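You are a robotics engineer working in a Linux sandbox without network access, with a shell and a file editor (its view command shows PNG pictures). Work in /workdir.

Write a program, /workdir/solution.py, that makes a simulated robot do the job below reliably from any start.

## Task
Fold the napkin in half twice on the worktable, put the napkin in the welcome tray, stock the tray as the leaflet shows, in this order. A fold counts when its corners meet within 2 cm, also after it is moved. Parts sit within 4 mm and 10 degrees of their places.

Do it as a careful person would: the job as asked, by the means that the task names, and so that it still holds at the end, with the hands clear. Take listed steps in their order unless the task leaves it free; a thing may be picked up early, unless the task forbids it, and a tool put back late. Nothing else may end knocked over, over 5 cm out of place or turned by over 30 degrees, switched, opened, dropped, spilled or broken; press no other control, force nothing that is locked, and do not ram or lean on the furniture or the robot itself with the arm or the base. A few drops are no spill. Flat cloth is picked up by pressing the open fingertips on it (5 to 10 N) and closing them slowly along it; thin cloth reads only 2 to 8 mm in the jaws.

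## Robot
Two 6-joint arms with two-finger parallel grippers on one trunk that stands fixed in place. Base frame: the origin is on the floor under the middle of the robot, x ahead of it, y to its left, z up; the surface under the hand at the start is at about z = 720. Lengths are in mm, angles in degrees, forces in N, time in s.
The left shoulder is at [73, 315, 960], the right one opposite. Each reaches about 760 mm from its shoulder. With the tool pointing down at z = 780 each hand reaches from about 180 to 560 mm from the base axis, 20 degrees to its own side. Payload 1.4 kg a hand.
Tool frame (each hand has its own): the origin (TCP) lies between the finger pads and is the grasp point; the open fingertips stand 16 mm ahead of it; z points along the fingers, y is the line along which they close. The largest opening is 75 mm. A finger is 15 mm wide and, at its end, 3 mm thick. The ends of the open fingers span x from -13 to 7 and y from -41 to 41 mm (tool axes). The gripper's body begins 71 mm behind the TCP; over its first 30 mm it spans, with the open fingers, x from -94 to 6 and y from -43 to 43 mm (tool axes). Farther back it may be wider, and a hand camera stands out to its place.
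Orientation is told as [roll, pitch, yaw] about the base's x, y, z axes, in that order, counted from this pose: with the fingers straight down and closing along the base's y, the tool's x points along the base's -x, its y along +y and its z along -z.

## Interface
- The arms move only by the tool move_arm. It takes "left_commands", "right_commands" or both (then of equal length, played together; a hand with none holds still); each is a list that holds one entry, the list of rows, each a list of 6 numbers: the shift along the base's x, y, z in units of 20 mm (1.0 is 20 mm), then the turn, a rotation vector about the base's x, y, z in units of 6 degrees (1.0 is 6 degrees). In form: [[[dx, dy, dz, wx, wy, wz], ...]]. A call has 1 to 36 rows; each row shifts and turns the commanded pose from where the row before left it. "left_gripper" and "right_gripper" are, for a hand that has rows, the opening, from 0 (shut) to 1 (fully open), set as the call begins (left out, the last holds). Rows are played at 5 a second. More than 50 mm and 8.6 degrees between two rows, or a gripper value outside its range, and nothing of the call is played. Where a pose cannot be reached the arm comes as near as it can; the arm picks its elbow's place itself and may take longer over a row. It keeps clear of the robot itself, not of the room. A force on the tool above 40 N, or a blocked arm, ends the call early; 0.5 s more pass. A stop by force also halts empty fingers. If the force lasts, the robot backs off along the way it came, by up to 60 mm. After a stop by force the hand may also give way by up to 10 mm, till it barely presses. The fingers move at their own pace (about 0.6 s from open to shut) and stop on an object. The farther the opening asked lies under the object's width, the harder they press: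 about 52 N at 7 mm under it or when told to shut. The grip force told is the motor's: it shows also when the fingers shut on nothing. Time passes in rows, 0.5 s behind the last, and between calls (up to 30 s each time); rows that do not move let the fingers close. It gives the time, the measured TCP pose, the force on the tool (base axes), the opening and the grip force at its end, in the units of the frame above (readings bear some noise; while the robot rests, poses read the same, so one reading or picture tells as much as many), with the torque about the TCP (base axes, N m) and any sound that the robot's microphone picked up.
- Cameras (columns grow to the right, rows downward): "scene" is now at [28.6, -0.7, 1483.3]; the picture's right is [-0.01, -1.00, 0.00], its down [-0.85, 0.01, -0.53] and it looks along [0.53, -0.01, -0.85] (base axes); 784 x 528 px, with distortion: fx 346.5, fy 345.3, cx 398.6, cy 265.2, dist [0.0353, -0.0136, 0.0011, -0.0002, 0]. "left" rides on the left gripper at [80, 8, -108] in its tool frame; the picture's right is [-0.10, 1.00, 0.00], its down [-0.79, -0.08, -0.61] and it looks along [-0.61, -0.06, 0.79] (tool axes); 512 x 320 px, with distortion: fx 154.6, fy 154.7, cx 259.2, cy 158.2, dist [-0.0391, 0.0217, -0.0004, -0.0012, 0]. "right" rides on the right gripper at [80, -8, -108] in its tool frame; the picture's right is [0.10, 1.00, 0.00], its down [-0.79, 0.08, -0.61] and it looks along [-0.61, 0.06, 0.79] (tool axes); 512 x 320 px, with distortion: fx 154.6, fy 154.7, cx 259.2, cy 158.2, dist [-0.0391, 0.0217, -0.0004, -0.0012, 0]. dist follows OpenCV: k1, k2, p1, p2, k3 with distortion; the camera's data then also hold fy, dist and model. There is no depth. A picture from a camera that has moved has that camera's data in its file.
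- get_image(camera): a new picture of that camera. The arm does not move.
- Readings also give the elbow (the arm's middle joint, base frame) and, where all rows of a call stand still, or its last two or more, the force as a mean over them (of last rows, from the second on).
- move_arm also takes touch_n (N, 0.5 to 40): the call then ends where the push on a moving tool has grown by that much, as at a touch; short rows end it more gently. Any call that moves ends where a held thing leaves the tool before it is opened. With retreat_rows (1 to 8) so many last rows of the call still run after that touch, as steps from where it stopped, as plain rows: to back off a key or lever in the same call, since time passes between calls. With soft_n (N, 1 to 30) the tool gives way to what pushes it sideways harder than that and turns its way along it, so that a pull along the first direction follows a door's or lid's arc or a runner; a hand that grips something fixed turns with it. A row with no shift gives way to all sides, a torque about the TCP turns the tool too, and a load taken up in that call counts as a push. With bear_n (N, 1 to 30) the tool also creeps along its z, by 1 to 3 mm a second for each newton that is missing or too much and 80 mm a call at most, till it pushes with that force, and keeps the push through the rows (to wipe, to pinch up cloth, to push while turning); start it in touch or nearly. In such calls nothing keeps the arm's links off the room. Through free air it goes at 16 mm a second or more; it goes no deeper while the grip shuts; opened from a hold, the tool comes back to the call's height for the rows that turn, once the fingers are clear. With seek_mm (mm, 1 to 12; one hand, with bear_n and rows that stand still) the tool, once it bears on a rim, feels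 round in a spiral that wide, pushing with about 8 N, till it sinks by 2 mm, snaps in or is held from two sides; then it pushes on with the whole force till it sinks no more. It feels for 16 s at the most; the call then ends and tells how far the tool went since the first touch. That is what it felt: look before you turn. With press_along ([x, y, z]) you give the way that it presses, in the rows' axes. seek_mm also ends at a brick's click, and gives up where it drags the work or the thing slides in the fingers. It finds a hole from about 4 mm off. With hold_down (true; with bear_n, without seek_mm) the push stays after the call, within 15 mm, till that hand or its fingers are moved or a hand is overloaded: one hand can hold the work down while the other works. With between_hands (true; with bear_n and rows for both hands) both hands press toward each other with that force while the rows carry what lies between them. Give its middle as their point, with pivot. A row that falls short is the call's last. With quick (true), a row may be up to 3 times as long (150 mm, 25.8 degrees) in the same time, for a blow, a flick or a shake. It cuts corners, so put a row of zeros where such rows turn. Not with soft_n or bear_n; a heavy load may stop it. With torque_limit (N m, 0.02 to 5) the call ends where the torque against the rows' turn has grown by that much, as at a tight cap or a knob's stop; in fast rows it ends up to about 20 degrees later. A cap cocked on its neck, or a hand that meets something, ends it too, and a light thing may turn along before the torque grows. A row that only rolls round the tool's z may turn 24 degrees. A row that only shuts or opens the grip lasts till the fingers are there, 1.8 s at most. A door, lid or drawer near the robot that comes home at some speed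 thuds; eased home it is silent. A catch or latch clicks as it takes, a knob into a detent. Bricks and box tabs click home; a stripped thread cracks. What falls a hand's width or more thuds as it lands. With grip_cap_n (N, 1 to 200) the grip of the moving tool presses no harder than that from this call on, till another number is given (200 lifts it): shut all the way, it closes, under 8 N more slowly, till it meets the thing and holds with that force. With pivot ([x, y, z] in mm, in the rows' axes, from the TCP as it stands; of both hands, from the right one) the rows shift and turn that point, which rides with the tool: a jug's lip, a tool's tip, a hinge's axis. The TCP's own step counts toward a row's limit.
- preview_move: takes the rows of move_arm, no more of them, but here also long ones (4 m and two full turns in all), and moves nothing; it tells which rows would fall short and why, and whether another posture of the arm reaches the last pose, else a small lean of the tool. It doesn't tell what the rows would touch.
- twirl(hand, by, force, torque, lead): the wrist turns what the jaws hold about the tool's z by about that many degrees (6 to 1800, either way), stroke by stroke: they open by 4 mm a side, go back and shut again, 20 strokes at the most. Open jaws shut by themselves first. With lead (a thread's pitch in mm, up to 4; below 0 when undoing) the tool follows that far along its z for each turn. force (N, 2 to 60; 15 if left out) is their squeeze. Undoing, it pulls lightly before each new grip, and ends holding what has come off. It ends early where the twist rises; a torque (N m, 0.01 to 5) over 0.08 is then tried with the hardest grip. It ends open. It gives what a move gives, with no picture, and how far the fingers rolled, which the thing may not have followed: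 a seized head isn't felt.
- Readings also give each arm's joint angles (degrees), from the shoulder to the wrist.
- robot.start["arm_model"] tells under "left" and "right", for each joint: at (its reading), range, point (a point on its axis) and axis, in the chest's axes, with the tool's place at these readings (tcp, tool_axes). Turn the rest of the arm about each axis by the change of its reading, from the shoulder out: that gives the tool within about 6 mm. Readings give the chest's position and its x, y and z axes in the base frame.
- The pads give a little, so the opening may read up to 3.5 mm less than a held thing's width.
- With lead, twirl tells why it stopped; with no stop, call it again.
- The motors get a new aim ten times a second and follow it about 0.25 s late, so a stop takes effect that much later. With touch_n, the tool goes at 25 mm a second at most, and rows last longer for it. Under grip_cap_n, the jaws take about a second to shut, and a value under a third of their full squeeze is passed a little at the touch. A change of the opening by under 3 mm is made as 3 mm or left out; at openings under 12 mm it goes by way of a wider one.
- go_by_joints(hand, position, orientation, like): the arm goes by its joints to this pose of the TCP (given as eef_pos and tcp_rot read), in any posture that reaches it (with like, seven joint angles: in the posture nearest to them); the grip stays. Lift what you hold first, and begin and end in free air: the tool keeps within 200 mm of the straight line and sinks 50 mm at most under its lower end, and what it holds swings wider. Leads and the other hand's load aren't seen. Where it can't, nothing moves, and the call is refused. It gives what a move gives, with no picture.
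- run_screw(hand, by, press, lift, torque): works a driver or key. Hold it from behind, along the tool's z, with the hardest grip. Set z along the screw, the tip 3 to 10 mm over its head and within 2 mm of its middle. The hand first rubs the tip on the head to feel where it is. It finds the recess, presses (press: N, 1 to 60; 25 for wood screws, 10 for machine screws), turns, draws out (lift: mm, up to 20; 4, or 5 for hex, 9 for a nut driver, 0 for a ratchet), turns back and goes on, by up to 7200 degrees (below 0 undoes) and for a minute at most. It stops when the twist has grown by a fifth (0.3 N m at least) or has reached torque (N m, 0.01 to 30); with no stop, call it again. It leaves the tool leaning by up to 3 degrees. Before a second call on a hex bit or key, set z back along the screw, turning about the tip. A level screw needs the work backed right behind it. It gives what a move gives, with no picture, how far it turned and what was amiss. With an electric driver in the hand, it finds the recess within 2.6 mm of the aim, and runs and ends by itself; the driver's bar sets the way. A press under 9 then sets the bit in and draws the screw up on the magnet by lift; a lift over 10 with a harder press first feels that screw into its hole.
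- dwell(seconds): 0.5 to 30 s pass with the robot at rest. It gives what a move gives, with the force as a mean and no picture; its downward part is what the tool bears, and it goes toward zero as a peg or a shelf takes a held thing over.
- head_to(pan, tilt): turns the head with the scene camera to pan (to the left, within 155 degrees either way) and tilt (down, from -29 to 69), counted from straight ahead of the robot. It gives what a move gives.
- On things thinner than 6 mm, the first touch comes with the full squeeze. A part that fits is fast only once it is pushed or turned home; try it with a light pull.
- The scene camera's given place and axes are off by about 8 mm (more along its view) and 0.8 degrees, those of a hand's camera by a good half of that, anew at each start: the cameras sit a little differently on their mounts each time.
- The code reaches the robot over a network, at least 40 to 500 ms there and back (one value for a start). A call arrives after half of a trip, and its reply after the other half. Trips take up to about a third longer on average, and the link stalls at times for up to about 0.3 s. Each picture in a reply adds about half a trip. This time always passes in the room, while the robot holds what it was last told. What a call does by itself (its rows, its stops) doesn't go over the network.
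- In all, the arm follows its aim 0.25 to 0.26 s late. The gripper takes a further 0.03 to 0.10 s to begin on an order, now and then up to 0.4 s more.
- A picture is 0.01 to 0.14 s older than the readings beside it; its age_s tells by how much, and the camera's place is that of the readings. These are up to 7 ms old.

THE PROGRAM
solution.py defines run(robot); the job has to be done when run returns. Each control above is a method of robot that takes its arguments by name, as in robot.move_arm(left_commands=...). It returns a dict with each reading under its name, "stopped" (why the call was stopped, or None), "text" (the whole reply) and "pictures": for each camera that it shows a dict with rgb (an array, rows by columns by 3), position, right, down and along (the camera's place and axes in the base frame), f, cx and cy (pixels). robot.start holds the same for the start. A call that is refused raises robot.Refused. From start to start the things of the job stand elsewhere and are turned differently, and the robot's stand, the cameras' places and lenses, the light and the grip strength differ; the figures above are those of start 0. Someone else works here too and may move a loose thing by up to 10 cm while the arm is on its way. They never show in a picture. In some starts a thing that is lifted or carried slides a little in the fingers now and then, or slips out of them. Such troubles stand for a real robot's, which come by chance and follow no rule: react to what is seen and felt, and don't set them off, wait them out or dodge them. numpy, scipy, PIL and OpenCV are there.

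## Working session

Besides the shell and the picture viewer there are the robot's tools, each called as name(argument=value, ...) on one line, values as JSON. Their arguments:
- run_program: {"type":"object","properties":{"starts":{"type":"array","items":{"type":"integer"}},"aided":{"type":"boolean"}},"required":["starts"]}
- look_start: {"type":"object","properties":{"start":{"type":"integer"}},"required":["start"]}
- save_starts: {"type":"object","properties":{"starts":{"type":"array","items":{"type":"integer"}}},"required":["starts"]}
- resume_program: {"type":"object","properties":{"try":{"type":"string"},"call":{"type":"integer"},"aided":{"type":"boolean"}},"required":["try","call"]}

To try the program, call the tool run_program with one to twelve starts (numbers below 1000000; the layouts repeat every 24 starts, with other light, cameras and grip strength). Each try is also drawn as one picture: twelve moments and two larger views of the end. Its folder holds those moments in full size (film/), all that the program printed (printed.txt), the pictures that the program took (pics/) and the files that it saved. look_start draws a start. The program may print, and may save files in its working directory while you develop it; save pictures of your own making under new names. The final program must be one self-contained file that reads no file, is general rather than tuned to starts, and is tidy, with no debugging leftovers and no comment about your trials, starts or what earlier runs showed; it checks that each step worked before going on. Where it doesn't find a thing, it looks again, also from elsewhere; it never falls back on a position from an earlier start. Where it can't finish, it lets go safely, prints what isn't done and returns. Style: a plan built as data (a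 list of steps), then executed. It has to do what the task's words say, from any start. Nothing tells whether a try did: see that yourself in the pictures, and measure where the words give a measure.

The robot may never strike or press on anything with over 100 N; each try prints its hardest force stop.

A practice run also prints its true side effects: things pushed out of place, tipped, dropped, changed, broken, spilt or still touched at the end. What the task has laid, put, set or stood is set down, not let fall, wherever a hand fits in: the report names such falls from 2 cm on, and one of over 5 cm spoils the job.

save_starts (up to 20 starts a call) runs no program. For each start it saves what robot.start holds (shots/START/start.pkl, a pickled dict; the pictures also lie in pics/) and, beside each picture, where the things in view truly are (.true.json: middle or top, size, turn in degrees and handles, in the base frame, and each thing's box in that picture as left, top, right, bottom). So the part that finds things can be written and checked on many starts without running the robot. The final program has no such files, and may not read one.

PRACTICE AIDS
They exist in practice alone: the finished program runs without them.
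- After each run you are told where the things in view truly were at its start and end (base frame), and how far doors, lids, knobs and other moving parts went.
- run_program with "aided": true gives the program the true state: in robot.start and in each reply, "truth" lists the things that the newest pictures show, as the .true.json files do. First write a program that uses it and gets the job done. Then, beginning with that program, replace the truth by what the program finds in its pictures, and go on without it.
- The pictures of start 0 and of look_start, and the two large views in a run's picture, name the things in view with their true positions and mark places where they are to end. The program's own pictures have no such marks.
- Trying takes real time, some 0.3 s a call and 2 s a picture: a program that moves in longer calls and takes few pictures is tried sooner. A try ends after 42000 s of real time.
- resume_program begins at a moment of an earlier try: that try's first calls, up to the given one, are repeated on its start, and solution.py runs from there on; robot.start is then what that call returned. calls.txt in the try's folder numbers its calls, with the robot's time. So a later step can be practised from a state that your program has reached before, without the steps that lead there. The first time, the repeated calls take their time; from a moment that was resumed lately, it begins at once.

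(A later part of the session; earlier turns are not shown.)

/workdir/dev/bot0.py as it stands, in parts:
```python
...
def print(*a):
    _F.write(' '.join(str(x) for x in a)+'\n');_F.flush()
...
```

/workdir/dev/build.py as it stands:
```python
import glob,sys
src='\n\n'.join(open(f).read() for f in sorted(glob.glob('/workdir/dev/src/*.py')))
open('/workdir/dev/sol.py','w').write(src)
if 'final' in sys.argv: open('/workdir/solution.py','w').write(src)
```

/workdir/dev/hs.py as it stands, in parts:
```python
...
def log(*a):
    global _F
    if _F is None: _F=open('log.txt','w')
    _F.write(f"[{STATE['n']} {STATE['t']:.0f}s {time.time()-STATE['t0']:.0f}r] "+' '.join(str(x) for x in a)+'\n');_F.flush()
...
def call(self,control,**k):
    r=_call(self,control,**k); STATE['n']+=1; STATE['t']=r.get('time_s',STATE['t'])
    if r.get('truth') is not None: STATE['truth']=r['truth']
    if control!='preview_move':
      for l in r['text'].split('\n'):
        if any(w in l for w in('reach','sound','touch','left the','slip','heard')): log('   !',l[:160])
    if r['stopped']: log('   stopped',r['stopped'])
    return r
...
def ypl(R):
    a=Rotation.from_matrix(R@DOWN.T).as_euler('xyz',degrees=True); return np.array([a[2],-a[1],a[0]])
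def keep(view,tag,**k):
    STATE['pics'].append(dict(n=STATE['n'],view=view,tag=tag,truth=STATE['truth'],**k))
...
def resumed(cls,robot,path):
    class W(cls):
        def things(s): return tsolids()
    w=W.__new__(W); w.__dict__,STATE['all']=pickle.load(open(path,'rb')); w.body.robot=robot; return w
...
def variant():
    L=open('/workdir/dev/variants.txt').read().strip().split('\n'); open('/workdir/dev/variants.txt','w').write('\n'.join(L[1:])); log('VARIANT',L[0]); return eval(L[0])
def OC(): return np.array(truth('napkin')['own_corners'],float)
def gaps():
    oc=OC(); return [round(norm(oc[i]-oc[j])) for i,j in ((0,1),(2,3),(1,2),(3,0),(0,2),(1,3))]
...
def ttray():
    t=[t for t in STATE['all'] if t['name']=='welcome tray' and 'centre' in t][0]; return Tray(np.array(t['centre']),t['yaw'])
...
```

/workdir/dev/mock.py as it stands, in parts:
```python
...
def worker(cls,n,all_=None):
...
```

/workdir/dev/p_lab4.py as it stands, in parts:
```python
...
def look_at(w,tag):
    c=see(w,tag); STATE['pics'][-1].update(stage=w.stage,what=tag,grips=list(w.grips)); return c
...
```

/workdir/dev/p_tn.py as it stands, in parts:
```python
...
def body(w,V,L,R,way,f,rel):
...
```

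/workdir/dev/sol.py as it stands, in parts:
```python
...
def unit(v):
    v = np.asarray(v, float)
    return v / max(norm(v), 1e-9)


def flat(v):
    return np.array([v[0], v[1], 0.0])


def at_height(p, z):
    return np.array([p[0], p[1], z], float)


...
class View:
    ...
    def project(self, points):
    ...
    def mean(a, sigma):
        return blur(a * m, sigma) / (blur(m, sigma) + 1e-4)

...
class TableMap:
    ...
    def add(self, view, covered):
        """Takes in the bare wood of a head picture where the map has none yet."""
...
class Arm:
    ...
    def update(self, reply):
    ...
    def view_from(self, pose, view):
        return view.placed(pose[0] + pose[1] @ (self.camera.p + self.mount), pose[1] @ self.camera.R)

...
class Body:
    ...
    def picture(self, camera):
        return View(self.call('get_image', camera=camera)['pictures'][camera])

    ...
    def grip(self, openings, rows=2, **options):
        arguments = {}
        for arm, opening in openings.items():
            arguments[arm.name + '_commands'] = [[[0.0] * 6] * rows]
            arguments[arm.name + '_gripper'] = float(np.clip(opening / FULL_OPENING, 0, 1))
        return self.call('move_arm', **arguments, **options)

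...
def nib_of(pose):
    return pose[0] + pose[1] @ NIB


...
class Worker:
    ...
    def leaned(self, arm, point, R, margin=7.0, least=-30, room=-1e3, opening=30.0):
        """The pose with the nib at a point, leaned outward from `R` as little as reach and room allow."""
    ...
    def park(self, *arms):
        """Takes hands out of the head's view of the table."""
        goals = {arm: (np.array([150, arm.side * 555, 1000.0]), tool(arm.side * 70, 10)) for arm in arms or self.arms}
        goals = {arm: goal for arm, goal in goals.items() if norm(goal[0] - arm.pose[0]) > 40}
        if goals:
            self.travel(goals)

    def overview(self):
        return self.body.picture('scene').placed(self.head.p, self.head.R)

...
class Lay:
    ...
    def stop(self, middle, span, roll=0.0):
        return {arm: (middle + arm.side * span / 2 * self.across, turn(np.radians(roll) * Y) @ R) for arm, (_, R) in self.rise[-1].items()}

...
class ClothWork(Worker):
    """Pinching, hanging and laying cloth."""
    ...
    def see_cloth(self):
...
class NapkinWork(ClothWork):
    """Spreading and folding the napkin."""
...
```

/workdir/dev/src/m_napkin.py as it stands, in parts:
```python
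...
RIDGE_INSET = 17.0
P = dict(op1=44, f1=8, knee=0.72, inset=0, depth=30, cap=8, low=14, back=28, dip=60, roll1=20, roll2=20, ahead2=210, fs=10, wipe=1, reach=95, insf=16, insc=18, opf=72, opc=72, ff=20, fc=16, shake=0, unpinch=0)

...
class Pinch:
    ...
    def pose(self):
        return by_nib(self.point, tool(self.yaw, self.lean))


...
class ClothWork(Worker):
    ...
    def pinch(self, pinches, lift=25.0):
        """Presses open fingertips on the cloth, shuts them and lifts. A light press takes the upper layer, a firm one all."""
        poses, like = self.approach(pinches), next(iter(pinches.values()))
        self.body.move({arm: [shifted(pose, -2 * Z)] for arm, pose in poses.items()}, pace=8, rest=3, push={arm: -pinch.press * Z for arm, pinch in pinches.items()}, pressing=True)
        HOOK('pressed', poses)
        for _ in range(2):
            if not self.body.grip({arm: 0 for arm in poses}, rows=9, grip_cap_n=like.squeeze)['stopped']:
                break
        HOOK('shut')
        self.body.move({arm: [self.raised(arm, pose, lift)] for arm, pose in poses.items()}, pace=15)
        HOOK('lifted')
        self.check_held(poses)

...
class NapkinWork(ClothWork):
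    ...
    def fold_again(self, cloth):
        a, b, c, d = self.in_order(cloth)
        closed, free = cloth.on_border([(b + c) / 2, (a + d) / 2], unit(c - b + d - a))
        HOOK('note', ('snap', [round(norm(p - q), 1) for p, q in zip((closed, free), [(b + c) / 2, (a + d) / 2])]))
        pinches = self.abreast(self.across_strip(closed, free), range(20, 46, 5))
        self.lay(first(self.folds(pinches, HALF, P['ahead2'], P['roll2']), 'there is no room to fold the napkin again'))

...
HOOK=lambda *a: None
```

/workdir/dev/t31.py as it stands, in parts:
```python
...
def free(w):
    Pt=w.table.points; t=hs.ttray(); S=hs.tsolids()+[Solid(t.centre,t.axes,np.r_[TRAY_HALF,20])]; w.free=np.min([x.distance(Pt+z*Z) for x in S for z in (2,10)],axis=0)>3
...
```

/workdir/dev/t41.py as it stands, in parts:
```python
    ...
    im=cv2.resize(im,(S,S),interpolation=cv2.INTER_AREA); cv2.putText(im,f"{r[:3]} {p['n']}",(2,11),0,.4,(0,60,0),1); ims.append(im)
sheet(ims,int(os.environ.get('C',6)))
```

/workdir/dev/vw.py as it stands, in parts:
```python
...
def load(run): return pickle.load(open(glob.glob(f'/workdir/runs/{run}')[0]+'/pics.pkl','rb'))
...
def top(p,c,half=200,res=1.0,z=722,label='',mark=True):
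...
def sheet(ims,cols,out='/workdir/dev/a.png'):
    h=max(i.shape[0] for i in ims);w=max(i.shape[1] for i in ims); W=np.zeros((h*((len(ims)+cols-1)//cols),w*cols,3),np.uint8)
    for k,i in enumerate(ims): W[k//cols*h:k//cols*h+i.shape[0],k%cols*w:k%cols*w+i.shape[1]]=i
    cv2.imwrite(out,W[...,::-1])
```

View /workdir/dev/a.png

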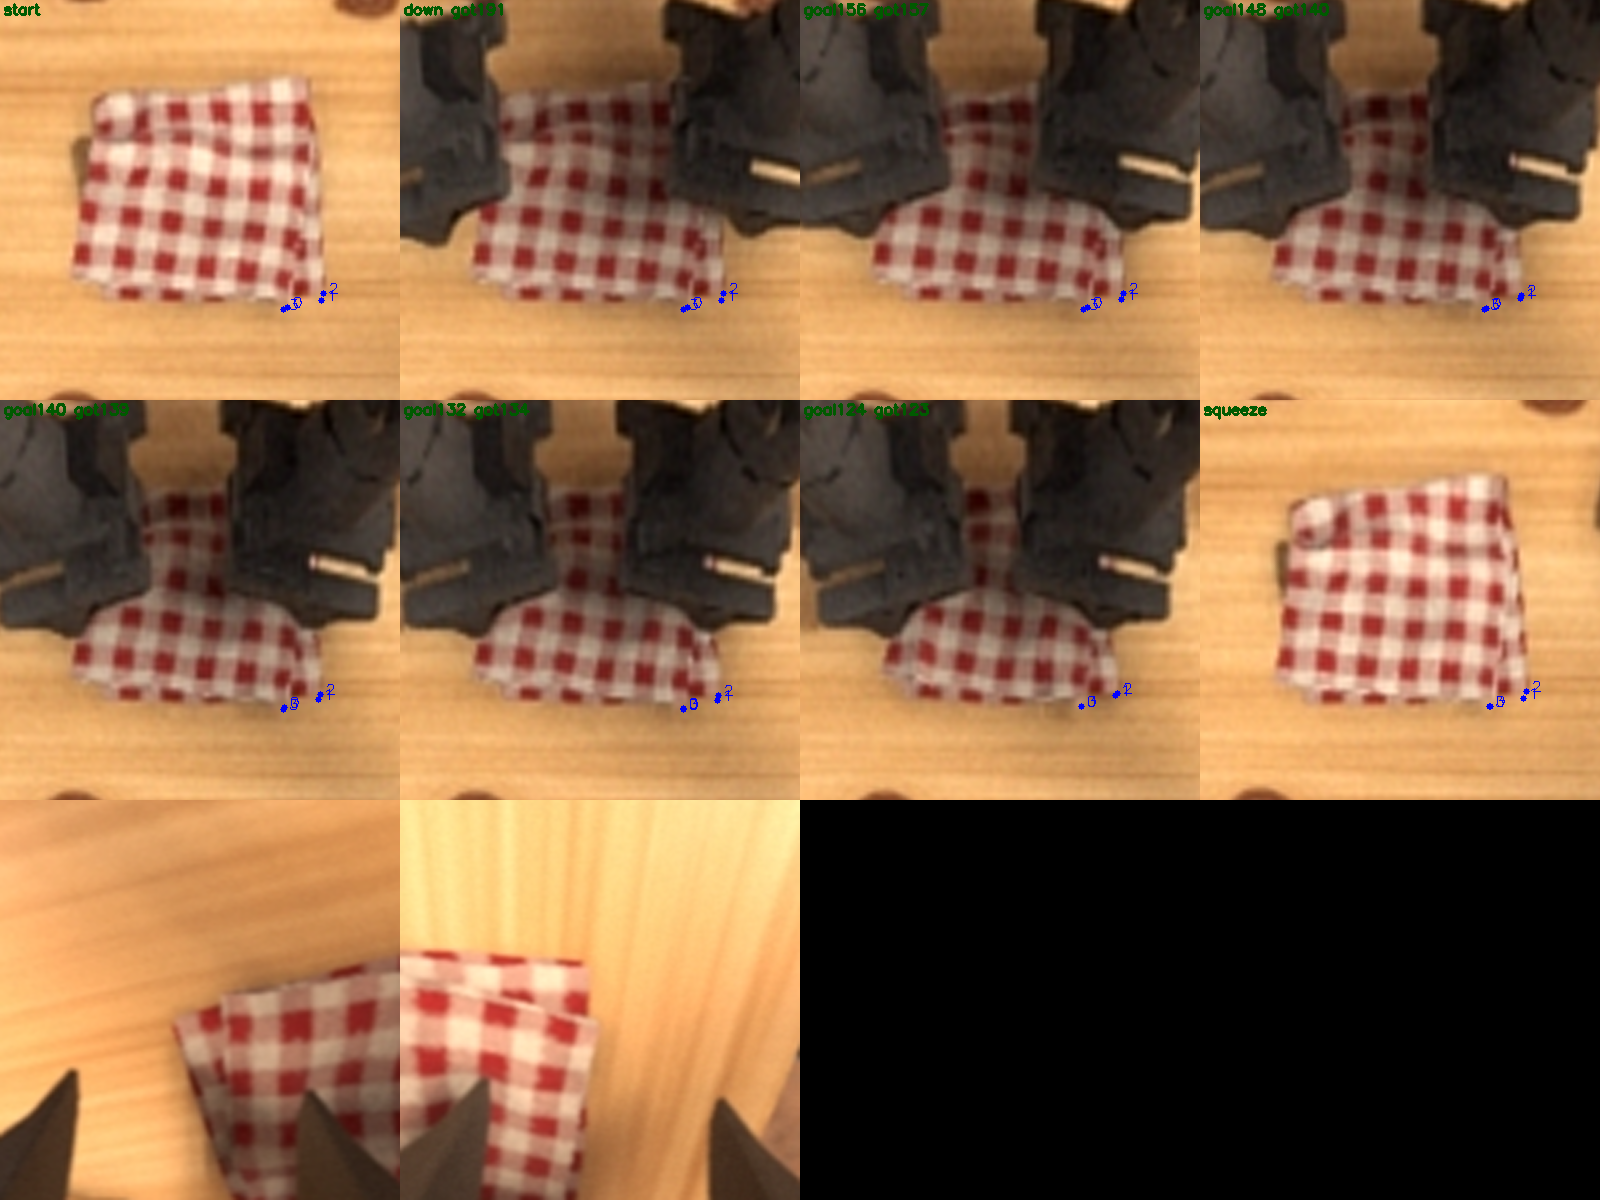

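```bash
cd /workdir/dev
python - <<'E'
s=open('src/m_napkin.py').read()
s=s.replace("""        HOOK('pressed', poses)
""","""        HOOK('pressed', poses)
        for share in P['steps']:
            self.body.grip({arm: share * pinch.opening for arm, pinch in pinches.items()}, rows=1)
            HOOK('step', share)
""").replace("shake=0, unpinch=0)","shake=0, unpinch=0, steps=())")
open('src/m_napkin.py','w').write(s)
E
python build.py
cat > p_f2.py <<'E'
import sys; sys.path.insert(0,'/workdir/dev')
from hs import *
from p_lab4 import look_at,closeups
def rel():
    oc=OC(); return (oc-at_height(oc.mean(0),720)).round().astype(int).tolist()
class Enough(Exception): pass
def hk(w,V):
    def hook(tag,a=None):
        if tag=='plan':
            STATE['pics'][-1].update(poses=[p.pose for p in a.values()],P=dict(P),pinches=list(a.values())); log('PLAN',[(p.point.round(),round(p.yaw),p.lean,p.opening) for p in a.values()]); STATE['P']=a; return
        if tag=='note': log('NOTE',a); return
        if tag=='step' and a not in V.get('peek',()): return
        if tag in('pressed','step','shut','lifted','hang'):
            w.overview(); STATE['pics'][-1].update(tag='mid',what=tag); Q=STATE['P']; l,r=Q[w.left].point,Q[w.right].point; ac=unit(l-r); A=np.array([np.cross(ac,Z),ac,Z]); o=(l+r)/2
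            log('MID',tag,a if tag=='step' else '',((OC()-o)@A.T).round().astype(int).tolist() if tag!='hang' else rel(),*[f'{x.name[0]} op {x.opening} off {A@(nib_of(x.pose)-p.point)} {ypl(x.pose[1])} F {A@x.force}' for x,p in Q.items()])
            if tag!='hang':
                for x in Q: keep(x.view_from(x.pose,w.body.picture(x.name)),x.name,what=tag,pose=x.pose,opening=x.opening)
            if tag==V.get('until'): raise Enough
    sol.HOOK=hook
@guarded
def run(robot):
    V=variant(); P.update(V.get('P',{})); w=resumed(NapkinWork,robot,'/workdir/runs/'+V['pkl']); w.body.call('dwell',seconds=.5); w.stage=2; hk(w,V)
    if V.get('until'): w.let_go=lambda *a:None
    c=look_at(w,'swivel')
    try: w.fold_again(c)
    except Enough: return
    c=look_at(w,'fold2'); log('RES',max(gaps()),rel())
E
cp p_f2.py ../solution.py
echo "dict(pkl='067_start624/half97.pkl',until='lifted')" > variants.txt
```

```text
(no output)
```

resume_program(try="067_start624", call=97, aided=true)

```text
start 624: the program ran to its end; ended at 252 s after 20 calls; force stops 0; side effects: welcome napkin is still touched; picture: runs/071_start624/film.png
truly, at the start (base frame, mm): napkin middle [457.0, 40.0, 742.0], its own corners [[462.0, 38.0, 720.0], [503.0, -40.0, 725.0], [401.0, 6.0, 721.0], [464.0, 132.0, 721.0]], 20% lying open; worktable top [660.0, -5.0, 720.0], turned -90.0 degrees; welcome tray top [536.0, -276.0, 726.0], turned 166.0 degrees; welcome tray middle [521.0, -337.0, 734.0], turned 166.0 degrees; schnapps flask middle [333.0, 363.0, 790.0], turned -149.0 degrees; cranberry jam jar middle [661.0, 262.0, 740.0], turned -86.0 degrees; apricot jam jar middle [267.0, 301.0, 740.0], turned 87.0 degrees; little honey jar middle [602.0, 360.0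, 753.0], turned -122.0 degrees; pewter cup middle [539.0, 404.0, 751.0], turned 52.0 degrees; pewter cup middle [424.0, 365.0, 751.0], turned -92.0 degrees; souvenir cow bell middle [422.0, 285.0, 757.0], turned -92.0 degrees; wooden heart middle [410.0, 481.0, 730.0], turned 179.0 degrees; pantry board middle [463.0, 324.0, 724.0], turned -92.0 degrees
truly, at the end (base frame, mm): napkin middle [458.0, 88.0, 734.0], its own corners [[325.0, 65.0, 721.0], [551.0, -7.0, 724.0], [544.0, -13.0, 723.0], [334.0, 57.0, 724.0]], 37% lying open; worktable top [660.0, -5.0, 720.0], turned -90.0 degrees; welcome tray middle [521.0, -337.0, 734.0], turned 166.0 degrees; schnapps flask middle [333.0, 363.0, 790.0], turned -149.0 degrees; cranberry jam jar middle [661.0, 262.0, 740.0], turned -86.0 degrees; apricot jam jar middle [267.0, 301.0, 740.0], turned 87.0 degrees; little honey jar middle [602.0, 360.0, 753.0], turned -122.0 degrees; pewter cup middle [424.0, 365.0, 751.0], turned -92.0 degrees; souvenir cow bell middle [422.0, 285.0, 757.0], turned -92.0 degrees; pantry board middle [463.0, 324.0, 724.0], turned -92.0 degrees; welcome tray leaflet middle [821.0, -29.0, 853.0], turned -92.0 degrees
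```

```bash
cd /workdir/dev; grep -E "MID|RES|PLAN|NOTE|stopped|Trouble|!|look" ../runs/071_start624/log.txt | cut -c1-330
cat > t74.py <<'E'
from vw import *
ims=[]
for run in sys.argv[1:]:
  L=load(run+'_*'); plan=[p for p in L if 'pinches' in p][0]; c=np.mean([q.point for q in plan['pinches']],axis=0)
  for p in L:
    if p.get('what') in('pressed','step','shut','lifted'):
        if p['tag']=='mid': ims.append(top(p,c,170,1.0,label=p['what']))
        else:
            v=p['view']; u=v.project(nib_of(p['pose'])); ims.append(cv2.resize(cv2.getRectSubPix(v.rgb,(190,140),(float(u[0]),float(u[1]-20))),(462,340),interpolation=cv2.INTER_CUBIC))
sheet(ims,3)
E
python t74.py 071
```

```text
[2 226s 657r] NOTE ('snap', [2.9, 5.9])
[2 226s 657r] PLAN [(array([480., 134., 720.]), -107, 35, 72), (array([449.,  35., 720.]), 73, 40, 72)]
[5 236s 669r]   look left fit 0.80 innov [-2.9 -2.2  1.1] [-0.1  0.4  0.3] resid [-0.1 -0.  -0. ] at [478.5 136.8 802.9] [-106.2   34.7   -1.3] mount [6.7 1.8 2.9] 0.97
[6 236s 670r]   look right fit 0.85 innov [ 1.4 -1.8 -0.7] [-0.4 -0.1  0. ] resid [ 0.1 -0.1  0.2] at [446.6  26.2 798. ] [72.7 38.9  0.6] mount [-8.   0.8  1.6] 0.99
[10 242s 685r] MID pressed  [[-152, -65, 1], [138, -68, 1], [142, -69, 1], [-148, -68, 3]] l op 71.5 off [-1.7 -2.6 -1.1] [-107.3   35.9   -0.1] F [-1.4  1.8 17.7] r op 72.0 off [-3.9  2.5 -2.4] [71.7 41.9  1. ] F [ 0.7 -5.2 24.8]
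[14 249s 737r] MID shut  [[-125, -63, 1], [113, -60, 1], [111, -63, 1], [-115, -67, 2]] l op 6.2 off [-1.1 -8.9 -1.5] [-107.3   38.2    0. ] F [-3.   0.4 18.3] r op 7.2 off [-5.1 12.1 -2.3] [73.3 44.2  0.2] F [-2.1 -3.3 22.8]
[18 252s 757r] MID lifted  [[-127, -61, 1], [110, -62, 4], [105, -69, 3], [-116, -66, 3]] l op 2.2 off [-0.6 -6.2 27.5] [-108.1   35.     0.2] F [ 0.2 -2.1 -1.5] r op 2.8 off [ 2.8 -1.5 30.1] [73.  40.1 -0.5] F [-0.1  2.1 -2.6]
```

View /workdir/dev/a.png

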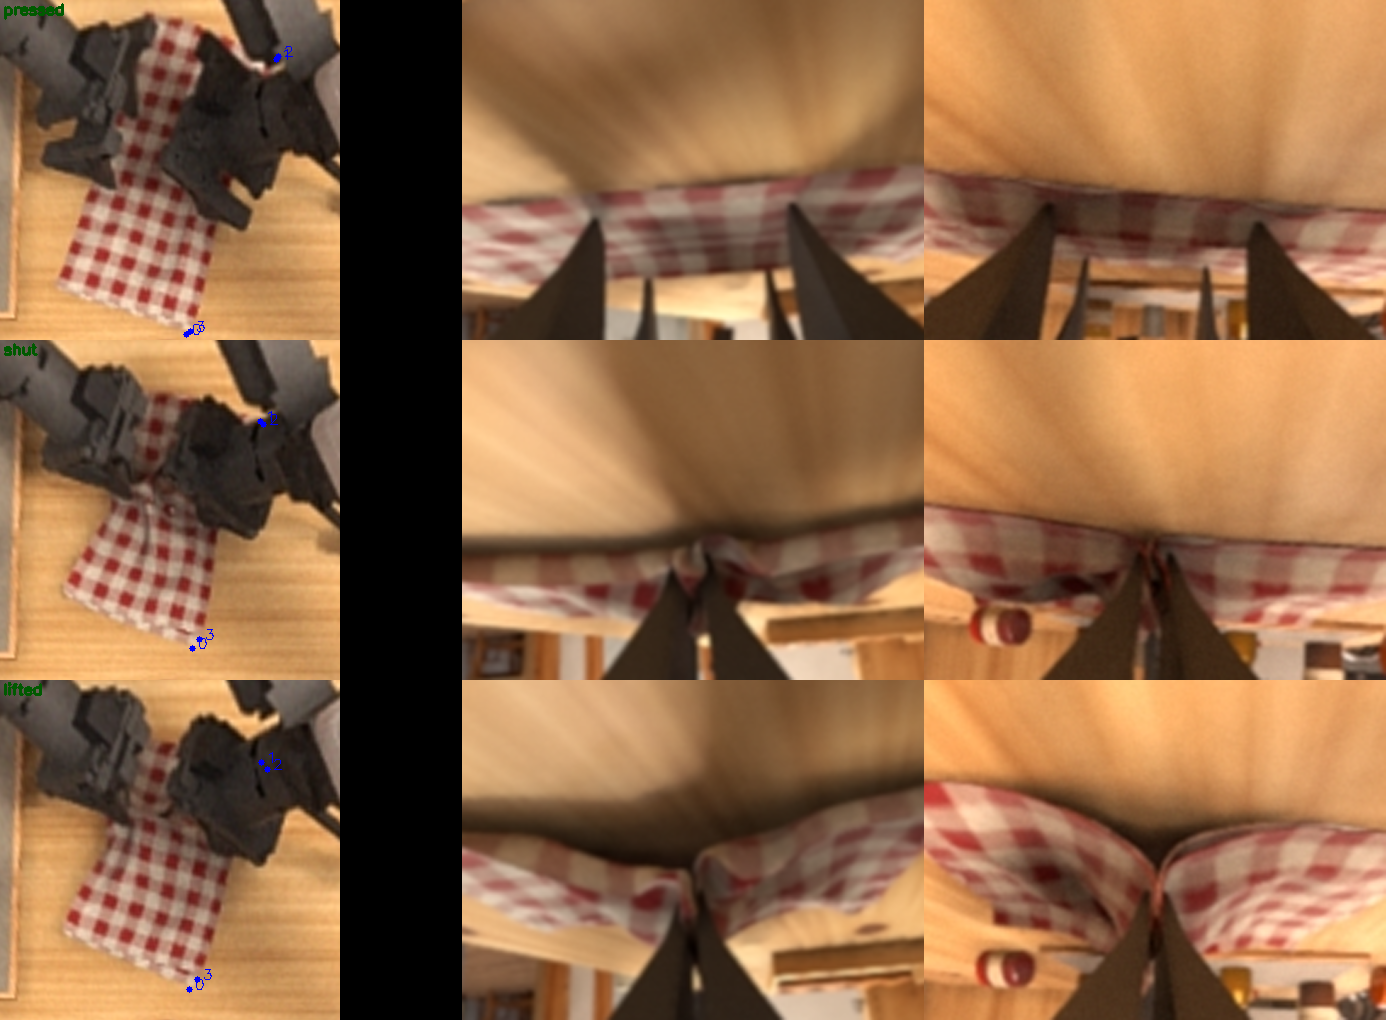

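```bash
cd /workdir/dev; python - <<'E'
s=open('src/m_napkin.py').read()
s=s.replace("push={arm: -pinch.press * Z for arm, pinch in pinches.items()}, pressing=True)\n        HOOK('pressed'","push={arm: -pinch.press * (Z + P['out'] * flat(poses[arm][1][:, 2])) for arm, pinch in pinches.items()}, pressing=True)\n        HOOK('pressed'").replace("steps=())","steps=(), out=0)")
open('src/m_napkin.py','w').write(s)
s=open('p_f2.py').read()
s=s.replace("if tag in('pressed','step','shut','lifted','hang'):","if tag in('pressed','step','shut','lifted','hang','down'):").replace("if tag!='hang' else rel()","if tag not in('hang','down') else rel()").replace("            if tag!='hang':\n","            if 1:\n")
open('p_f2.py','w').write(s)
s=open('t74.py').read()
s=s.replace("('pressed','step','shut','lifted')","os.environ.get('W','pressed,step,shut,lifted').split(',')").replace("ims=[]","import os; ims=[]").replace("if p['tag']=='mid': ims.append(top(p,c,170,1.0,label=p['what']))","if p['tag'] in('mid','scene'): ims.append(top(p,np.array(tr(p,'napkin')['centre']),150,1.0,label=run+p['what'],z=722 if p['what']!='hang' else 800))").replace("(462,340)","(300,300)").replace("(190,140),(float(u[0]),float(u[1]-20))","(150,150),(float(u[0]),float(u[1]-25))").replace("sheet(ims,3)","sheet(ims,int(os.environ.get('C',6)))")
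open('t74.py','w').write(s)
E
python build.py; cp p_f2.py ../solution.py
printf '%s\n' "dict(pkl='067_start624/half97.pkl',P=dict(out=.6))" "dict(pkl='067_start624/half97.pkl',P=dict(out=.6,opc=44,fc=10,insc=14))" > variants.txt
```

```text
(no output)
```

resume_program(try="067_start624", call=97, aided=true)

```text
start 624: the program ran to its end; ended at 286 s after 37 calls; force stops 0; side effects: none; picture: runs/072_start624/film.png
truly, at the start (base frame, mm): napkin middle [457.0, 40.0, 742.0], its own corners [[462.0, 38.0, 720.0], [503.0, -40.0, 725.0], [401.0, 6.0, 721.0], [464.0, 132.0, 721.0]], 20% lying open; worktable top [660.0, -5.0, 720.0], turned -90.0 degrees; welcome tray top [536.0, -276.0, 726.0], turned 166.0 degrees; welcome tray middle [521.0, -337.0, 734.0], turned 166.0 degrees; schnapps flask middle [333.0, 363.0, 790.0], turned -149.0 degrees; cranberry jam jar middle [661.0, 262.0, 740.0], turned -86.0 degrees; apricot jam jar middle [267.0, 301.0, 740.0], turned 87.0 degrees; little honey jar middle [602.0, 360.0, 753.0], turned -122.0 degrees; pewter cup middle [539.0, 404.0, 751.0], turned 52.0 degrees; pewter cup middle [424.0, 365.0, 751.0], turned -92.0 degrees; souvenir cow bell middle [422.0, 285.0, 757.0], turned -92.0 degrees; wooden heart middle [410.0, 481.0, 730.0], turned 179.0 degrees; pantry board middle [463.0, 324.0, 724.0], turned -92.0 degrees
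truly, at the end (base frame, mm): napkin middle [420.0, 9.0, 724.0], its own corners [[335.0, -39.0, 722.0], [347.0, -58.0, 722.0], [353.0, -62.0, 723.0], [342.0, -47.0, 726.0]], 26% lying open; worktable top [660.0, -5.0, 720.0], turned -90.0 degrees; welcome tray top [536.0, -276.0, 726.0], turned 166.0 degrees; welcome tray middle [521.0, -337.0, 734.0], turned 166.0 degrees; schnapps flask middle [333.0, 363.0, 790.0], turned -149.0 degrees; cranberry jam jar middle [661.0, 262.0, 740.0], turned -86.0 degrees; apricot jam jar middle [267.0, 301.0, 740.0], turned 87.0 degrees; little honey jar middle [602.0, 360.0, 753.0], turned -122.0 degrees; pewter cup middle [539.0, 404.0, 751.0], turned 52.0 degrees; pewter cup middle [424.0, 365.0, 751.0], turned -92.0 degrees; souvenir cow bell middle [422.0, 285.0, 757.0], turned -92.0 degrees; wooden heart middle [410.0, 481.0, 730.0], turned 179.0 degrees
```

resume_program(try="067_start624", call=97, aided=true)

```text
start 624: the program ran to its end; ended at 282 s after 38 calls; force stops 0; side effects: none; picture: runs/073_start624/film.png
truly, at the start (base frame, mm): napkin middle [457.0, 40.0, 742.0], its own corners [[462.0, 38.0, 720.0], [503.0, -40.0, 725.0], [401.0, 6.0, 721.0], [464.0, 132.0, 721.0]], 20% lying open; worktable top [660.0, -5.0, 720.0], turned -90.0 degrees; welcome tray top [536.0, -276.0, 726.0], turned 166.0 degrees; welcome tray middle [521.0, -337.0, 734.0], turned 166.0 degrees; schnapps flask middle [333.0, 363.0, 790.0], turned -149.0 degrees; cranberry jam jar middle [661.0, 262.0, 740.0], turned -86.0 degrees; apricot jam jar middle [267.0, 301.0, 740.0], turned 87.0 degrees; little honey jar middle [602.0, 360.0, 753.0], turned -122.0 degrees; pewter cup middle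 [539.0, 404.0, 751.0], turned 52.0 degrees; pewter cup middle [424.0, 365.0, 751.0], turned -92.0 degrees; souvenir cow bell middle [422.0, 285.0, 757.0], turned -92.0 degrees; wooden heart middle [410.0, 481.0, 730.0], turned 179.0 degrees; pantry board middle [463.0, 324.0, 724.0], turned -92.0 degrees
truly, at the end (base frame, mm): napkin middle [419.0, -4.0, 723.0], its own corners [[354.0, -86.0, 721.0], [359.0, -76.0, 721.0], [362.0, -77.0, 721.0], [360.0, -85.0, 728.0]], 27% lying open; worktable top [660.0, -5.0, 720.0], turned -90.0 degrees; welcome tray top [536.0, -276.0, 726.0], turned 166.0 degrees; welcome tray middle [521.0, -337.0, 734.0], turned 166.0 degrees; schnapps flask middle [333.0, 363.0, 790.0], turned -149.0 degrees; cranberry jam jar middle [661.0, 262.0, 740.0], turned -86.0 degrees; apricot jam jar middle [267.0, 301.0, 740.0], turned 87.0 degrees; little honey jar middle [602.0, 360.0, 753.0], turned -122.0 degrees; pewter cup middle [539.0, 404.0, 751.0], turned 52.0 degrees; pewter cup middle [424.0, 365.0, 751.0], turned -92.0 degrees; souvenir cow bell middle [422.0, 285.0, 757.0], turned -92.0 degrees; wooden heart middle [410.0, 481.0, 730.0], turned 179.0 degrees
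```

```bash
cd /workdir/dev; cat ../runs/07[23]_start624/log.txt | grep -E "MID|RES|PLAN|stopped|Trouble|!" | sed 's/^\[[^]]*\]//; s/  */ /g; s/, /,/g' | cut -c1-250; W=shut,lifted,hang,down,fold2 C=7 python t74.py 072 073
```

```text
 PLAN [(array([480.,134.,720.]),-107,35,72),(array([449.,35.,720.]),73,40,72)]
 MID pressed [[-152,-64,1],[139,-68,1],[142,-69,1],[-148,-67,3]] l op 71.5 off [-0.1 3.4 -1.6] [-106.1 35. -0.3] F [-0.7 -2.3 16.9] r op 72.0 off [-0.2 -4.6 -6.6] [71.1 39.9 1.6] F [-3.2 -2.3 26.9]
 MID shut [[-119,-64,1],[121,-55,1],[121,-55,1],[-109,-67,3]] l op 6.0 off [-0.1 4.8 -1.4] [-105.8 35.4 -0.4] F [-2.3 -0.9 17.5] r op 6.5 off [ 3.5 1. -4.7] [71.6 41.8 1.1] F [-1.6 -0.4 24.2]
 MID lifted [[-124,-61,1],[111,-71,1],[110,-72,2],[-116,-63,4]] l op 2.5 off [ 2.1 -5.6 28.4] [-108. 35.2 0.9] F [ 2.6 -0. -1.2] r op 2.8 off [-0.2 -3.7 24.8] [73.5 39.3 -0.5] F [-0.7 -0.2 -2.1]
 MID hang [[-11,14,52],[8,-9,57],[13,-12,61],[-9,6,65]] l op 2.5 off [-211. -151.6 178.5] [-71.1 29.9 -35.1] F [-0.7 -0.1 0.5] r op 2.8 off [-181.1 -146.2 179.9] [69.1 35. 35.7] F [2. 4.1 0.2]
 MID down [[-9,12,2],[2,-6,2],[8,-11,3],[-2,4,5]] l op 2.5 off [ 16.4 -82.1 12.6] [-76.4 32.6 -24.1] F [-7.4 -1.1 1.9] r op 2.8 off [ 42.8 -80.3 11.1] [73.8 36.8 26.5] F [-7.6 -4.5 3.6]
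 RES 29 [[-9,12,2],[3,-6,2],[9,-10,3],[-2,4,6]]
 PLAN [(array([481.,138.,720.]),-107,35,44),(array([449.,35.,720.]),73,35,72)]
 MID pressed [[-153,-66,1],[139,-70,1],[143,-72,1],[-149,-69,4]] l op 43.8 off [-1. 2. -0.4] [-106.7 34.8 -0.3] F [-3. -0.5 13.2] r op 72.0 off [-0.2 -4.7 -4. ] [71.6 34.8 1.1] F [-2. -1.7 26. ]
 MID shut [[-109,-86,1],[114,-71,1],[115,-72,2],[-100,-88,5]] l op 2.2 off [ 0.6 1.8 -0.5] [-106.5 34.9 -0.2] F [-3.7 -1.5 14.6] r op 6.8 off [ 2.7 -0.1 -4.2] [71.5 36.1 0.5] F [-1.9 -0.8 23.3]
 MID lifted [[-113,-85,1],[109,-76,1],[109,-76,2],[-104,-90,4]] l op 2.0 off [-1.5 -4.2 26.4] [-107.7 35.2 0.3] F [ 1.6 0.1 -1.6] r op 2.8 off [-0.3 -0.7 26.7] [73.4 34.6 -0.1] F [ 0.7 1.1 -2.6]
 MID hang [[-9,-2,62],[9,0,61],[12,-2,66],[-12,2,72]] l op 2.0 off [-211.5 -154. 178.7] [-72.7 39.8 -31.8] F [ 1.1 -0.6 2.4] r op 2.8 off [-178.8 -147.4 183.8] [74.5 40.5 30.5] F [ 1.2 5.4 -0.2]
 MID down [[-4,-5,1],[0,5,1],[2,4,1],[2,-4,7]] l op 2.0 off [ 15.5 -83.3 13. ] [-81.9 39.6 -14.7] F [-6.7 -1.2 3.3] r op 2.8 off [ 46.5 -78.7 15.1] [82.6 39.8 14.5] F [-5.3 -2.5 2.2]
 RES 12 [[-5,-5,1],[0,5,1],[3,4,1],[1,-4,8]]  File "/workdir/dev/t74.py", line 6
    if p.get('what') inos.environ.get('W','pressed,step,shut,lifted').split(','):
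                     ^^^^
SyntaxError: invalid syntax
```

View /workdir/dev/a.png

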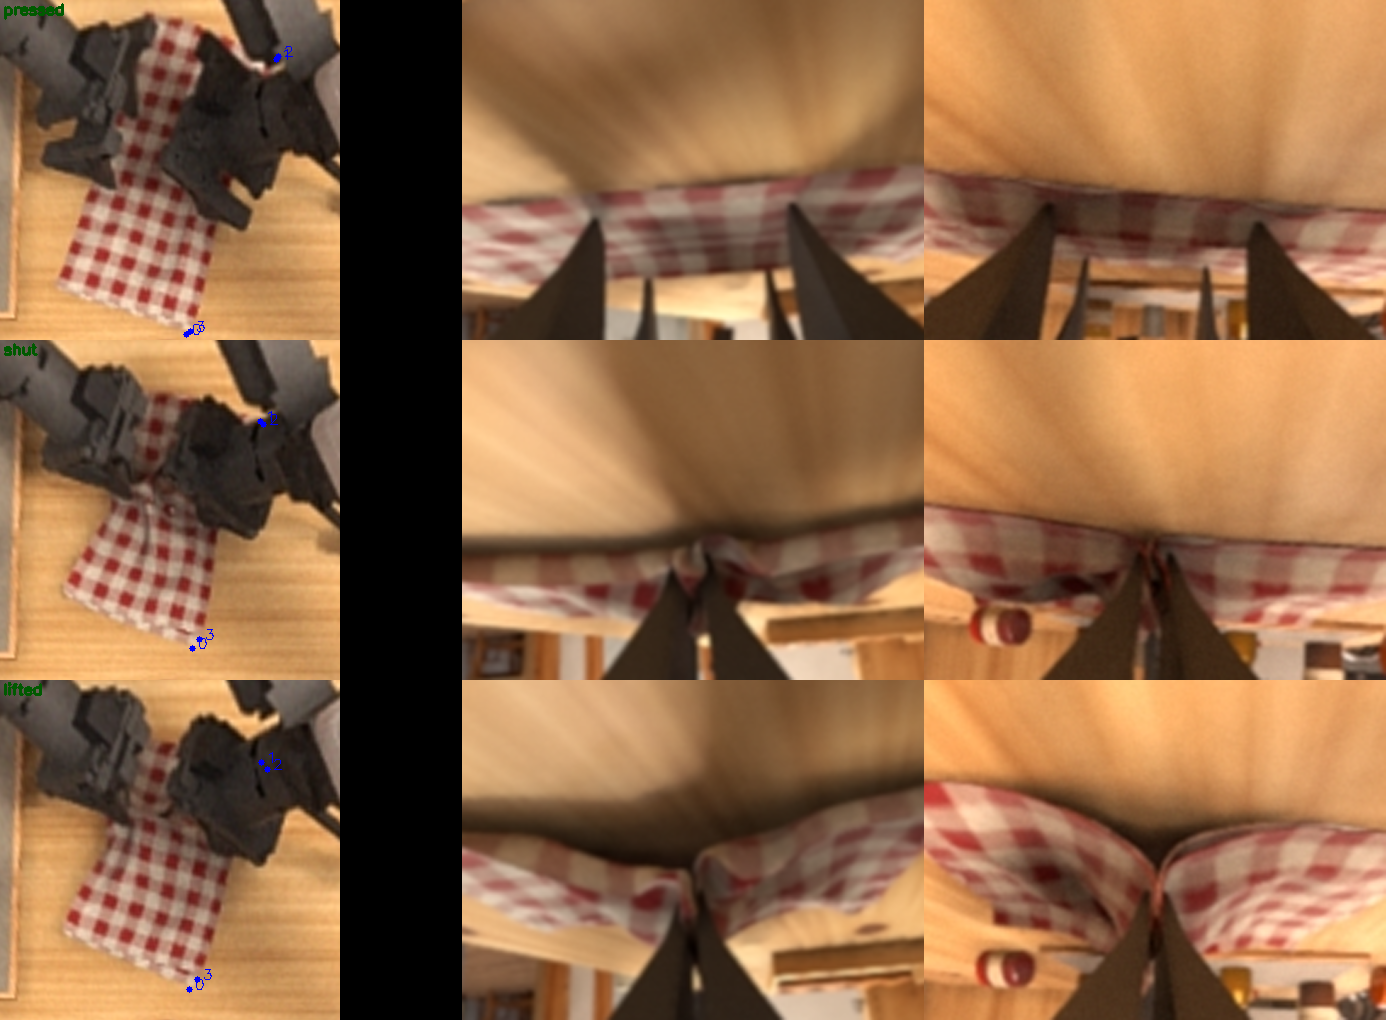

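```bash
cd /workdir/dev; sed -i 's/inos.environ/in os.environ/' t74.py; W=shut,lifted,hang,down,fold2 C=7 python t74.py 072 073; python -c "
import cv2; a=cv2.imread('a.png'); cv2.imwrite('a.png',cv2.resize(a,None,fx=.8,fy=.8,interpolation=cv2.INTER_AREA))"
```

```text
(no output)
```

View /workdir/dev/a.png

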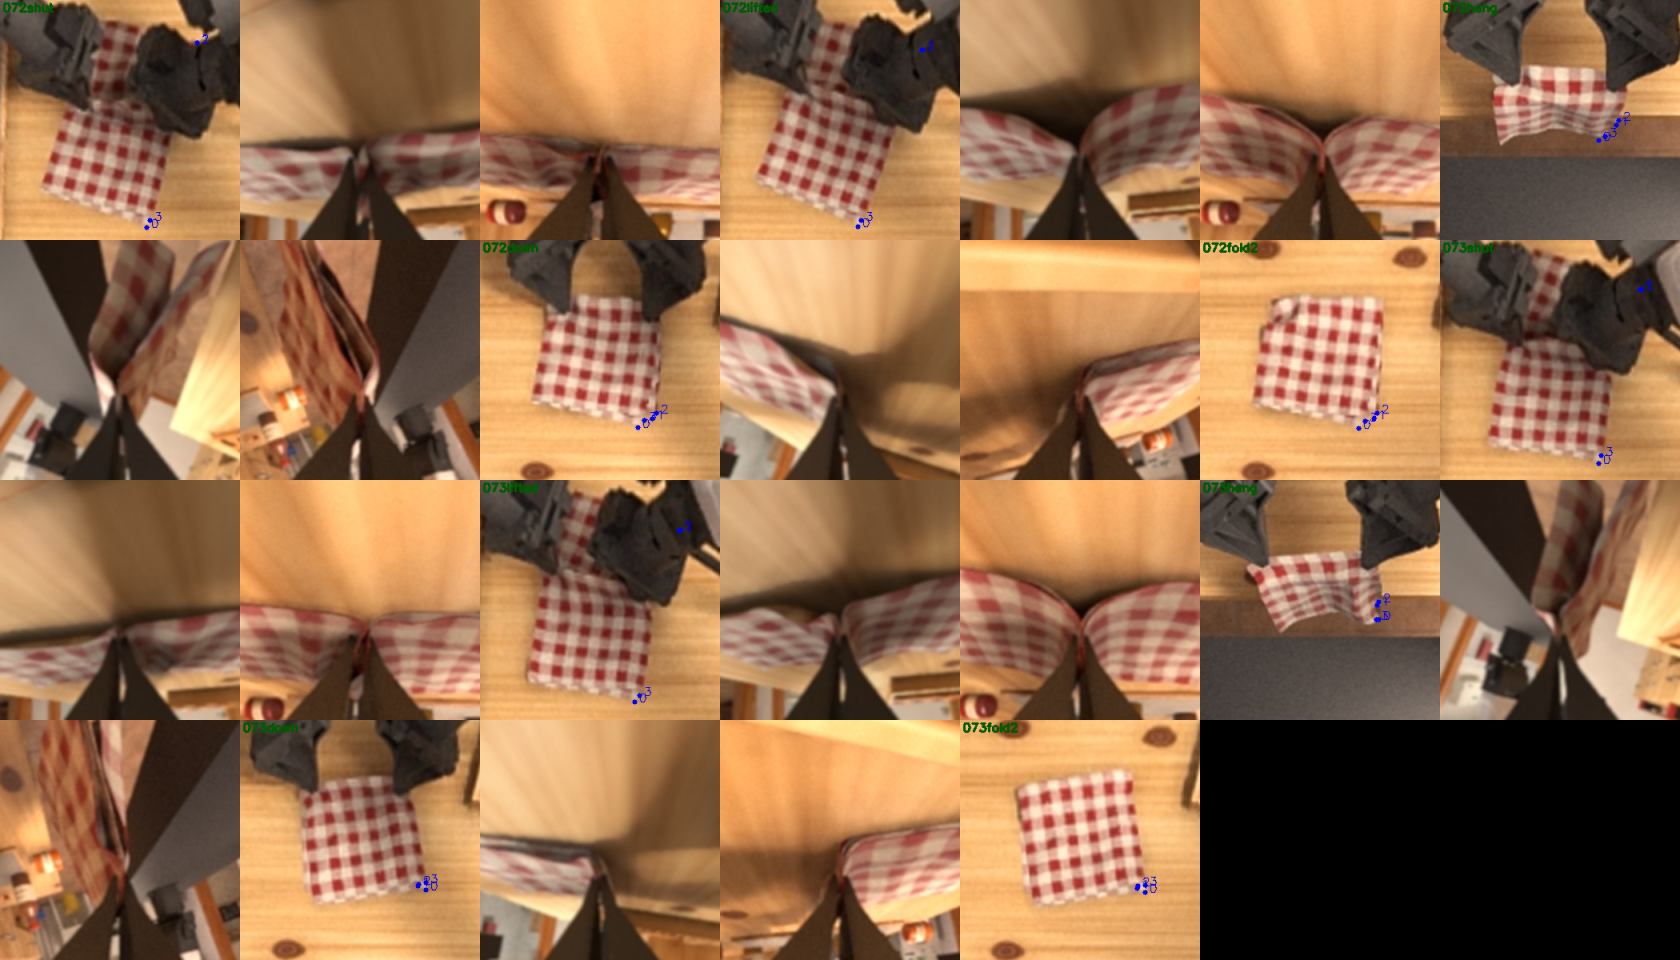

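```bash
cd /workdir/dev
for r in ../runs/067_*; do grep -E "TROUBLE|stopped" $r/log.txt | sed "s/^/${r: -3} /; s/  */ /g" | cut -c1-210; done
```

```text
624 [246 601s 2258r] TROUBLE there is no room to fold the napkin [49.8, 49.5] ['attempt', 'fold_once', 'first']
626 [179 426s 1670r] TROUBLE the napkin is not in the fingers [30.0, 30.3] ['spread_once', 'lay', 'pinch', 'check_held']
628 [96 229s 909r] TROUBLE a hand fell short of its way [50.0, 50.5] ['lay', 'let_go', 'move', 'follow']
628 [120 277s 1016r] TROUBLE the napkin is not in the fingers [30.0, 29.5] ['spread_once', 'lay', 'pinch', 'check_held']
628 [174 420s 1579r] stopped stopped in row 21 (left hand): the force on the tool passed its limit at 43 N (the readings are from after the stop); the commanded pose is now the measured one
628 [176 424s 1599r] TROUBLE stopped in row 21 (left hand): the force on the tool passed its limit at 43 N (the readings are from after the stop); the commanded pose is now the measured one [29.5, 30.0] ['lay',
628 [218 529s 2043r] ! stopped in row 4 (right hand): the held thing left the tool; the commanded pose is now the measured one
628 [218 529s 2043r] stopped stopped in row 4 (right hand): the held thing left the tool; the commanded pose is now the measured one
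628 [221 542s 2091r] TROUBLE stopped in row 4 (right hand): the held thing left the tool; the commanded pose is now the measured one [30.2, 30.0] ['shake', 'carry', 'move', 'follow']
632 [103 255s 831r] stopped stopped in row 7 (left hand): the arm was blocked (arm near the other arm); the commanded pose is now the measured one
632 [103 255s 831r] TROUBLE stopped in row 7 (left hand): the arm was blocked (arm near the other arm); the commanded pose is now the measured one [49.8, 50.2] ['approach', 'travel', 'go_over', 'follow']
632 [180 457s 1500r] TROUBLE there is no room to fold the napkin again [19.8, 19.8] ['attempt', 'fold_again', 'first']
634 [126 317s 1097r] stopped stopped in row 31 (left hand): the arm was blocked (arm near the other arm); the commanded pose is now the measured one
634 [190 476s 1777r] stopped stopped in row 1 (left hand): the force on the tool passed its limit at 57 N (the readings are from after the stop); the commanded pose is now the measured one
640 [33 67s 245r] stopped stopped in row 1 (right hand): the force on the tool passed its limit at 58 N (the readings are from after the stop); the commanded pose is now the measured one
649 [28 60s 187r] TROUBLE the napkin is not in the fingers [30.0, 29.8] ['spread_once', 'lay', 'pinch', 'check_held']
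649 [102 251s 891r] TROUBLE there is no room to fold the napkin [30.5, 30.2] ['attempt', 'fold_once', 'first']
649 [152 372s 1308r] TROUBLE there is no room to fold the napkin [29.8, 29.5] ['attempt', 'fold_once', 'first']
651 [27 54s 148r] TROUBLE the napkin is not in the fingers [30.0, 29.8] ['spread_once', 'lay', 'pinch', 'check_held']
651 [141 362s 1228r] stopped stopped in row 31 (left hand): the arm was blocked (arm near the other arm); the commanded pose is now the measured one
651 [197 497s 1698r] TROUBLE the napkin is not in the fingers [30.0, 30.1] ['spread_once', 'lay', 'pinch', 'check_held']
653 [101 241s 949r] TROUBLE the napkin is not in the fingers [30.3, 30.0] ['attempt', '<lambda>', 'lay', 'check_held']
657 [186 429s 1659r] ! stopped in row 5 (right hand): the held thing left the tool; the commanded pose is now the measured one
657 [186 429s 1659r] stopped stopped in row 5 (right hand): the held thing left the tool; the commanded pose is now the measured one
657 [188 432s 1662r] TROUBLE stopped in row 5 (right hand): the held thing left the tool; the commanded pose is now the measured one [30.4, 30.0] ['lay', 'pinch', 'move', 'follow']
657 [275 651s 2517r] TROUBLE the napkin is not in the fingers [30.0, 30.4] ['spread_once', 'lay', 'pinch', 'check_held']
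662 [47 118s 412r] TROUBLE the napkin is not in the fingers [30.2, 30.2] ['spread_once', 'lay', 'pinch', 'check_held']
662 [169 451s 1826r] stopped stopped in row 1 (right hand): the force on the tool passed its limit at 54 N (the readings are from after the stop); the commanded pose is now the measured one
665 [189 468s 1581r] TROUBLE there is no room to fold the napkin [30.4, 29.4] ['attempt', 'fold_once', 'first']
665 [258 632s 2034r] TROUBLE there is no room to fold the napkin again [19.8, 19.8] ['attempt', 'fold_again', 'first']
```

```bash
cd /workdir/dev; cat > t75.py <<'E'
"""replay planner failure: RUN START CALL stage"""
from mock import *
from vw import load,tr,top,sheet
import collections,time,glob
np.set_printoptions(precision=0,suppress=True,linewidth=200)
P.update(eval(__import__('os').environ.get('P','{}')))
why=collections.Counter(); _h=ClothWork.holding
def holding(s,stop,margins=(11.0,)):
    try: return _h(s,stop,margins)
    except Trouble:
        r=[]
        for a,(p,R) in stop.items():
            try: s.leaned(a,p,R,margins[0])
            except Trouble: r.append(a.name+' ik'); continue
            try: s.leaned(a,p,R,margins[0],room=margins[0])
            except Trouble: r.append(a.name+' room')
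        why[(tuple(r),tuple(int(x) for x in p[[0,2]]))]+=1; raise
ClothWork.holding=holding
_a=NapkinWork.abreast
def ab(s,wi,le):
    r=_a(s,wi,le); why['abreast',r and tuple((round(p.yaw),p.lean) for p in r.values()) or str([(x.point[:2].round(),round(x.yaw)) for x in wi])]+=1; return r
NapkinWork.abreast=ab
_l=NapkinWork.lanes
def ln(s,*a):
    r=_l(s,*a); why['lanes',tuple(r)]+=1; return r
NapkinWork.lanes=ln
ims=[]
for arg in sys.argv[2:]:
    n,call,stage=map(int,arg.split(',')); L=load(f'{sys.argv[1]}_start{n}'); p=[q for q in L if 'cloth' in q and q['n']<=call][-1]
    first_=[q for q in L if q['truth'] and len(q['truth'])>9][0]['truth']
    w,m=worker(NapkinWork,n); w.park(); w.grips=p['grips']; v=p['view']; w.overview=lambda:v
    t=hs.ttray(); d=(w.table.points-t.centre)@t.axes; w.covered=(abs(d[...,0])<122)&(abs(d[...,1])<186); w.table.add(v,w.covered)
    S=glob.glob(f'/workdir/runs/{sys.argv[1]}_start{n}/half*.pkl')
    if S:
        D,_=pickle.load(open(S[0],'rb'))
        for a,b in zip(w.arms,D['arms']): a.fixes,a.mount,a.camera,a.weights=b.fixes,b.mount,b.camera,None
    c=w.see_cloth(); why.clear(); w.lay=lambda l:print('ok',l.slope,l.rolls); t0=time.time()
    try: [0,w.fold_once,w.fold_again][stage](c)
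    except Trouble as e: print(arg,'near',w.table.low[0],e)
    print('   ',round(time.time()-t0),why.most_common(7)); ims.append(top(p,np.array([460,0,0]),330,2,label=arg)); ims.append(np.dstack([w.free[::-1,::-1][-330:,140:470]*255]*3).astype(np.uint8))
sheet(ims,4)
E
python t75.py 067 624,246,1 649,102,1 649,152,1 665,189,1 632,180,2 665,258,2 | cut -c1-600
```

```text
624,246,1 near 260.0 there is no room to fold the napkin
    1 [(('lanes', ()), 3), (('abreast', ((-97, 10), (83, 10))), 1), (('abreast', ((-97, 20), (83, 20))), 1), (('abreast', ((-97, 0), (83, 10))), 1)]
649,102,1 near 260.0 there is no room to fold the napkin
    1 [(('lanes', ()), 2), (('abreast', ((-87, 10), (93, 10))), 1), (('abreast', '[(array([ 448., -180.]), 93), (array([436.,  66.]), 93)]'), 1), (('abreast', ((-87, 0), (93, 5))), 1)]
649,152,1 near 260.0 there is no room to fold the napkin
    1 [(('lanes', ()), 3), (('abreast', ((-89, 10), (91, 10))), 1), (('abreast', ((-89, 20), (91, 20))), 1), (('abreast', ((-89, 0), (91, 5))), 1)]
665,189,1 near 260.0 there is no room to fold the napkin
    1 [(('lanes', ()), 3), (('abreast', ((-93, 10), (87, 10))), 1), (('abreast', ((-93, 20), (87, 20))), 1), (('abreast', ((-93, 0), (87, 10))), 1)]
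632,180,2 near 260.0 there is no room to fold the napkin again
    0 [(('abreast', '[(array([ 472., -158.]), 127), (array([408., -72.]), 127)]'), 1)]
665,258,2 near 260.0 there is no room to fold the napkin again
    0 [(('abreast', '[(array([462., 164.]), -126), (array([399.,  75.]), -126)]'), 1)]
```

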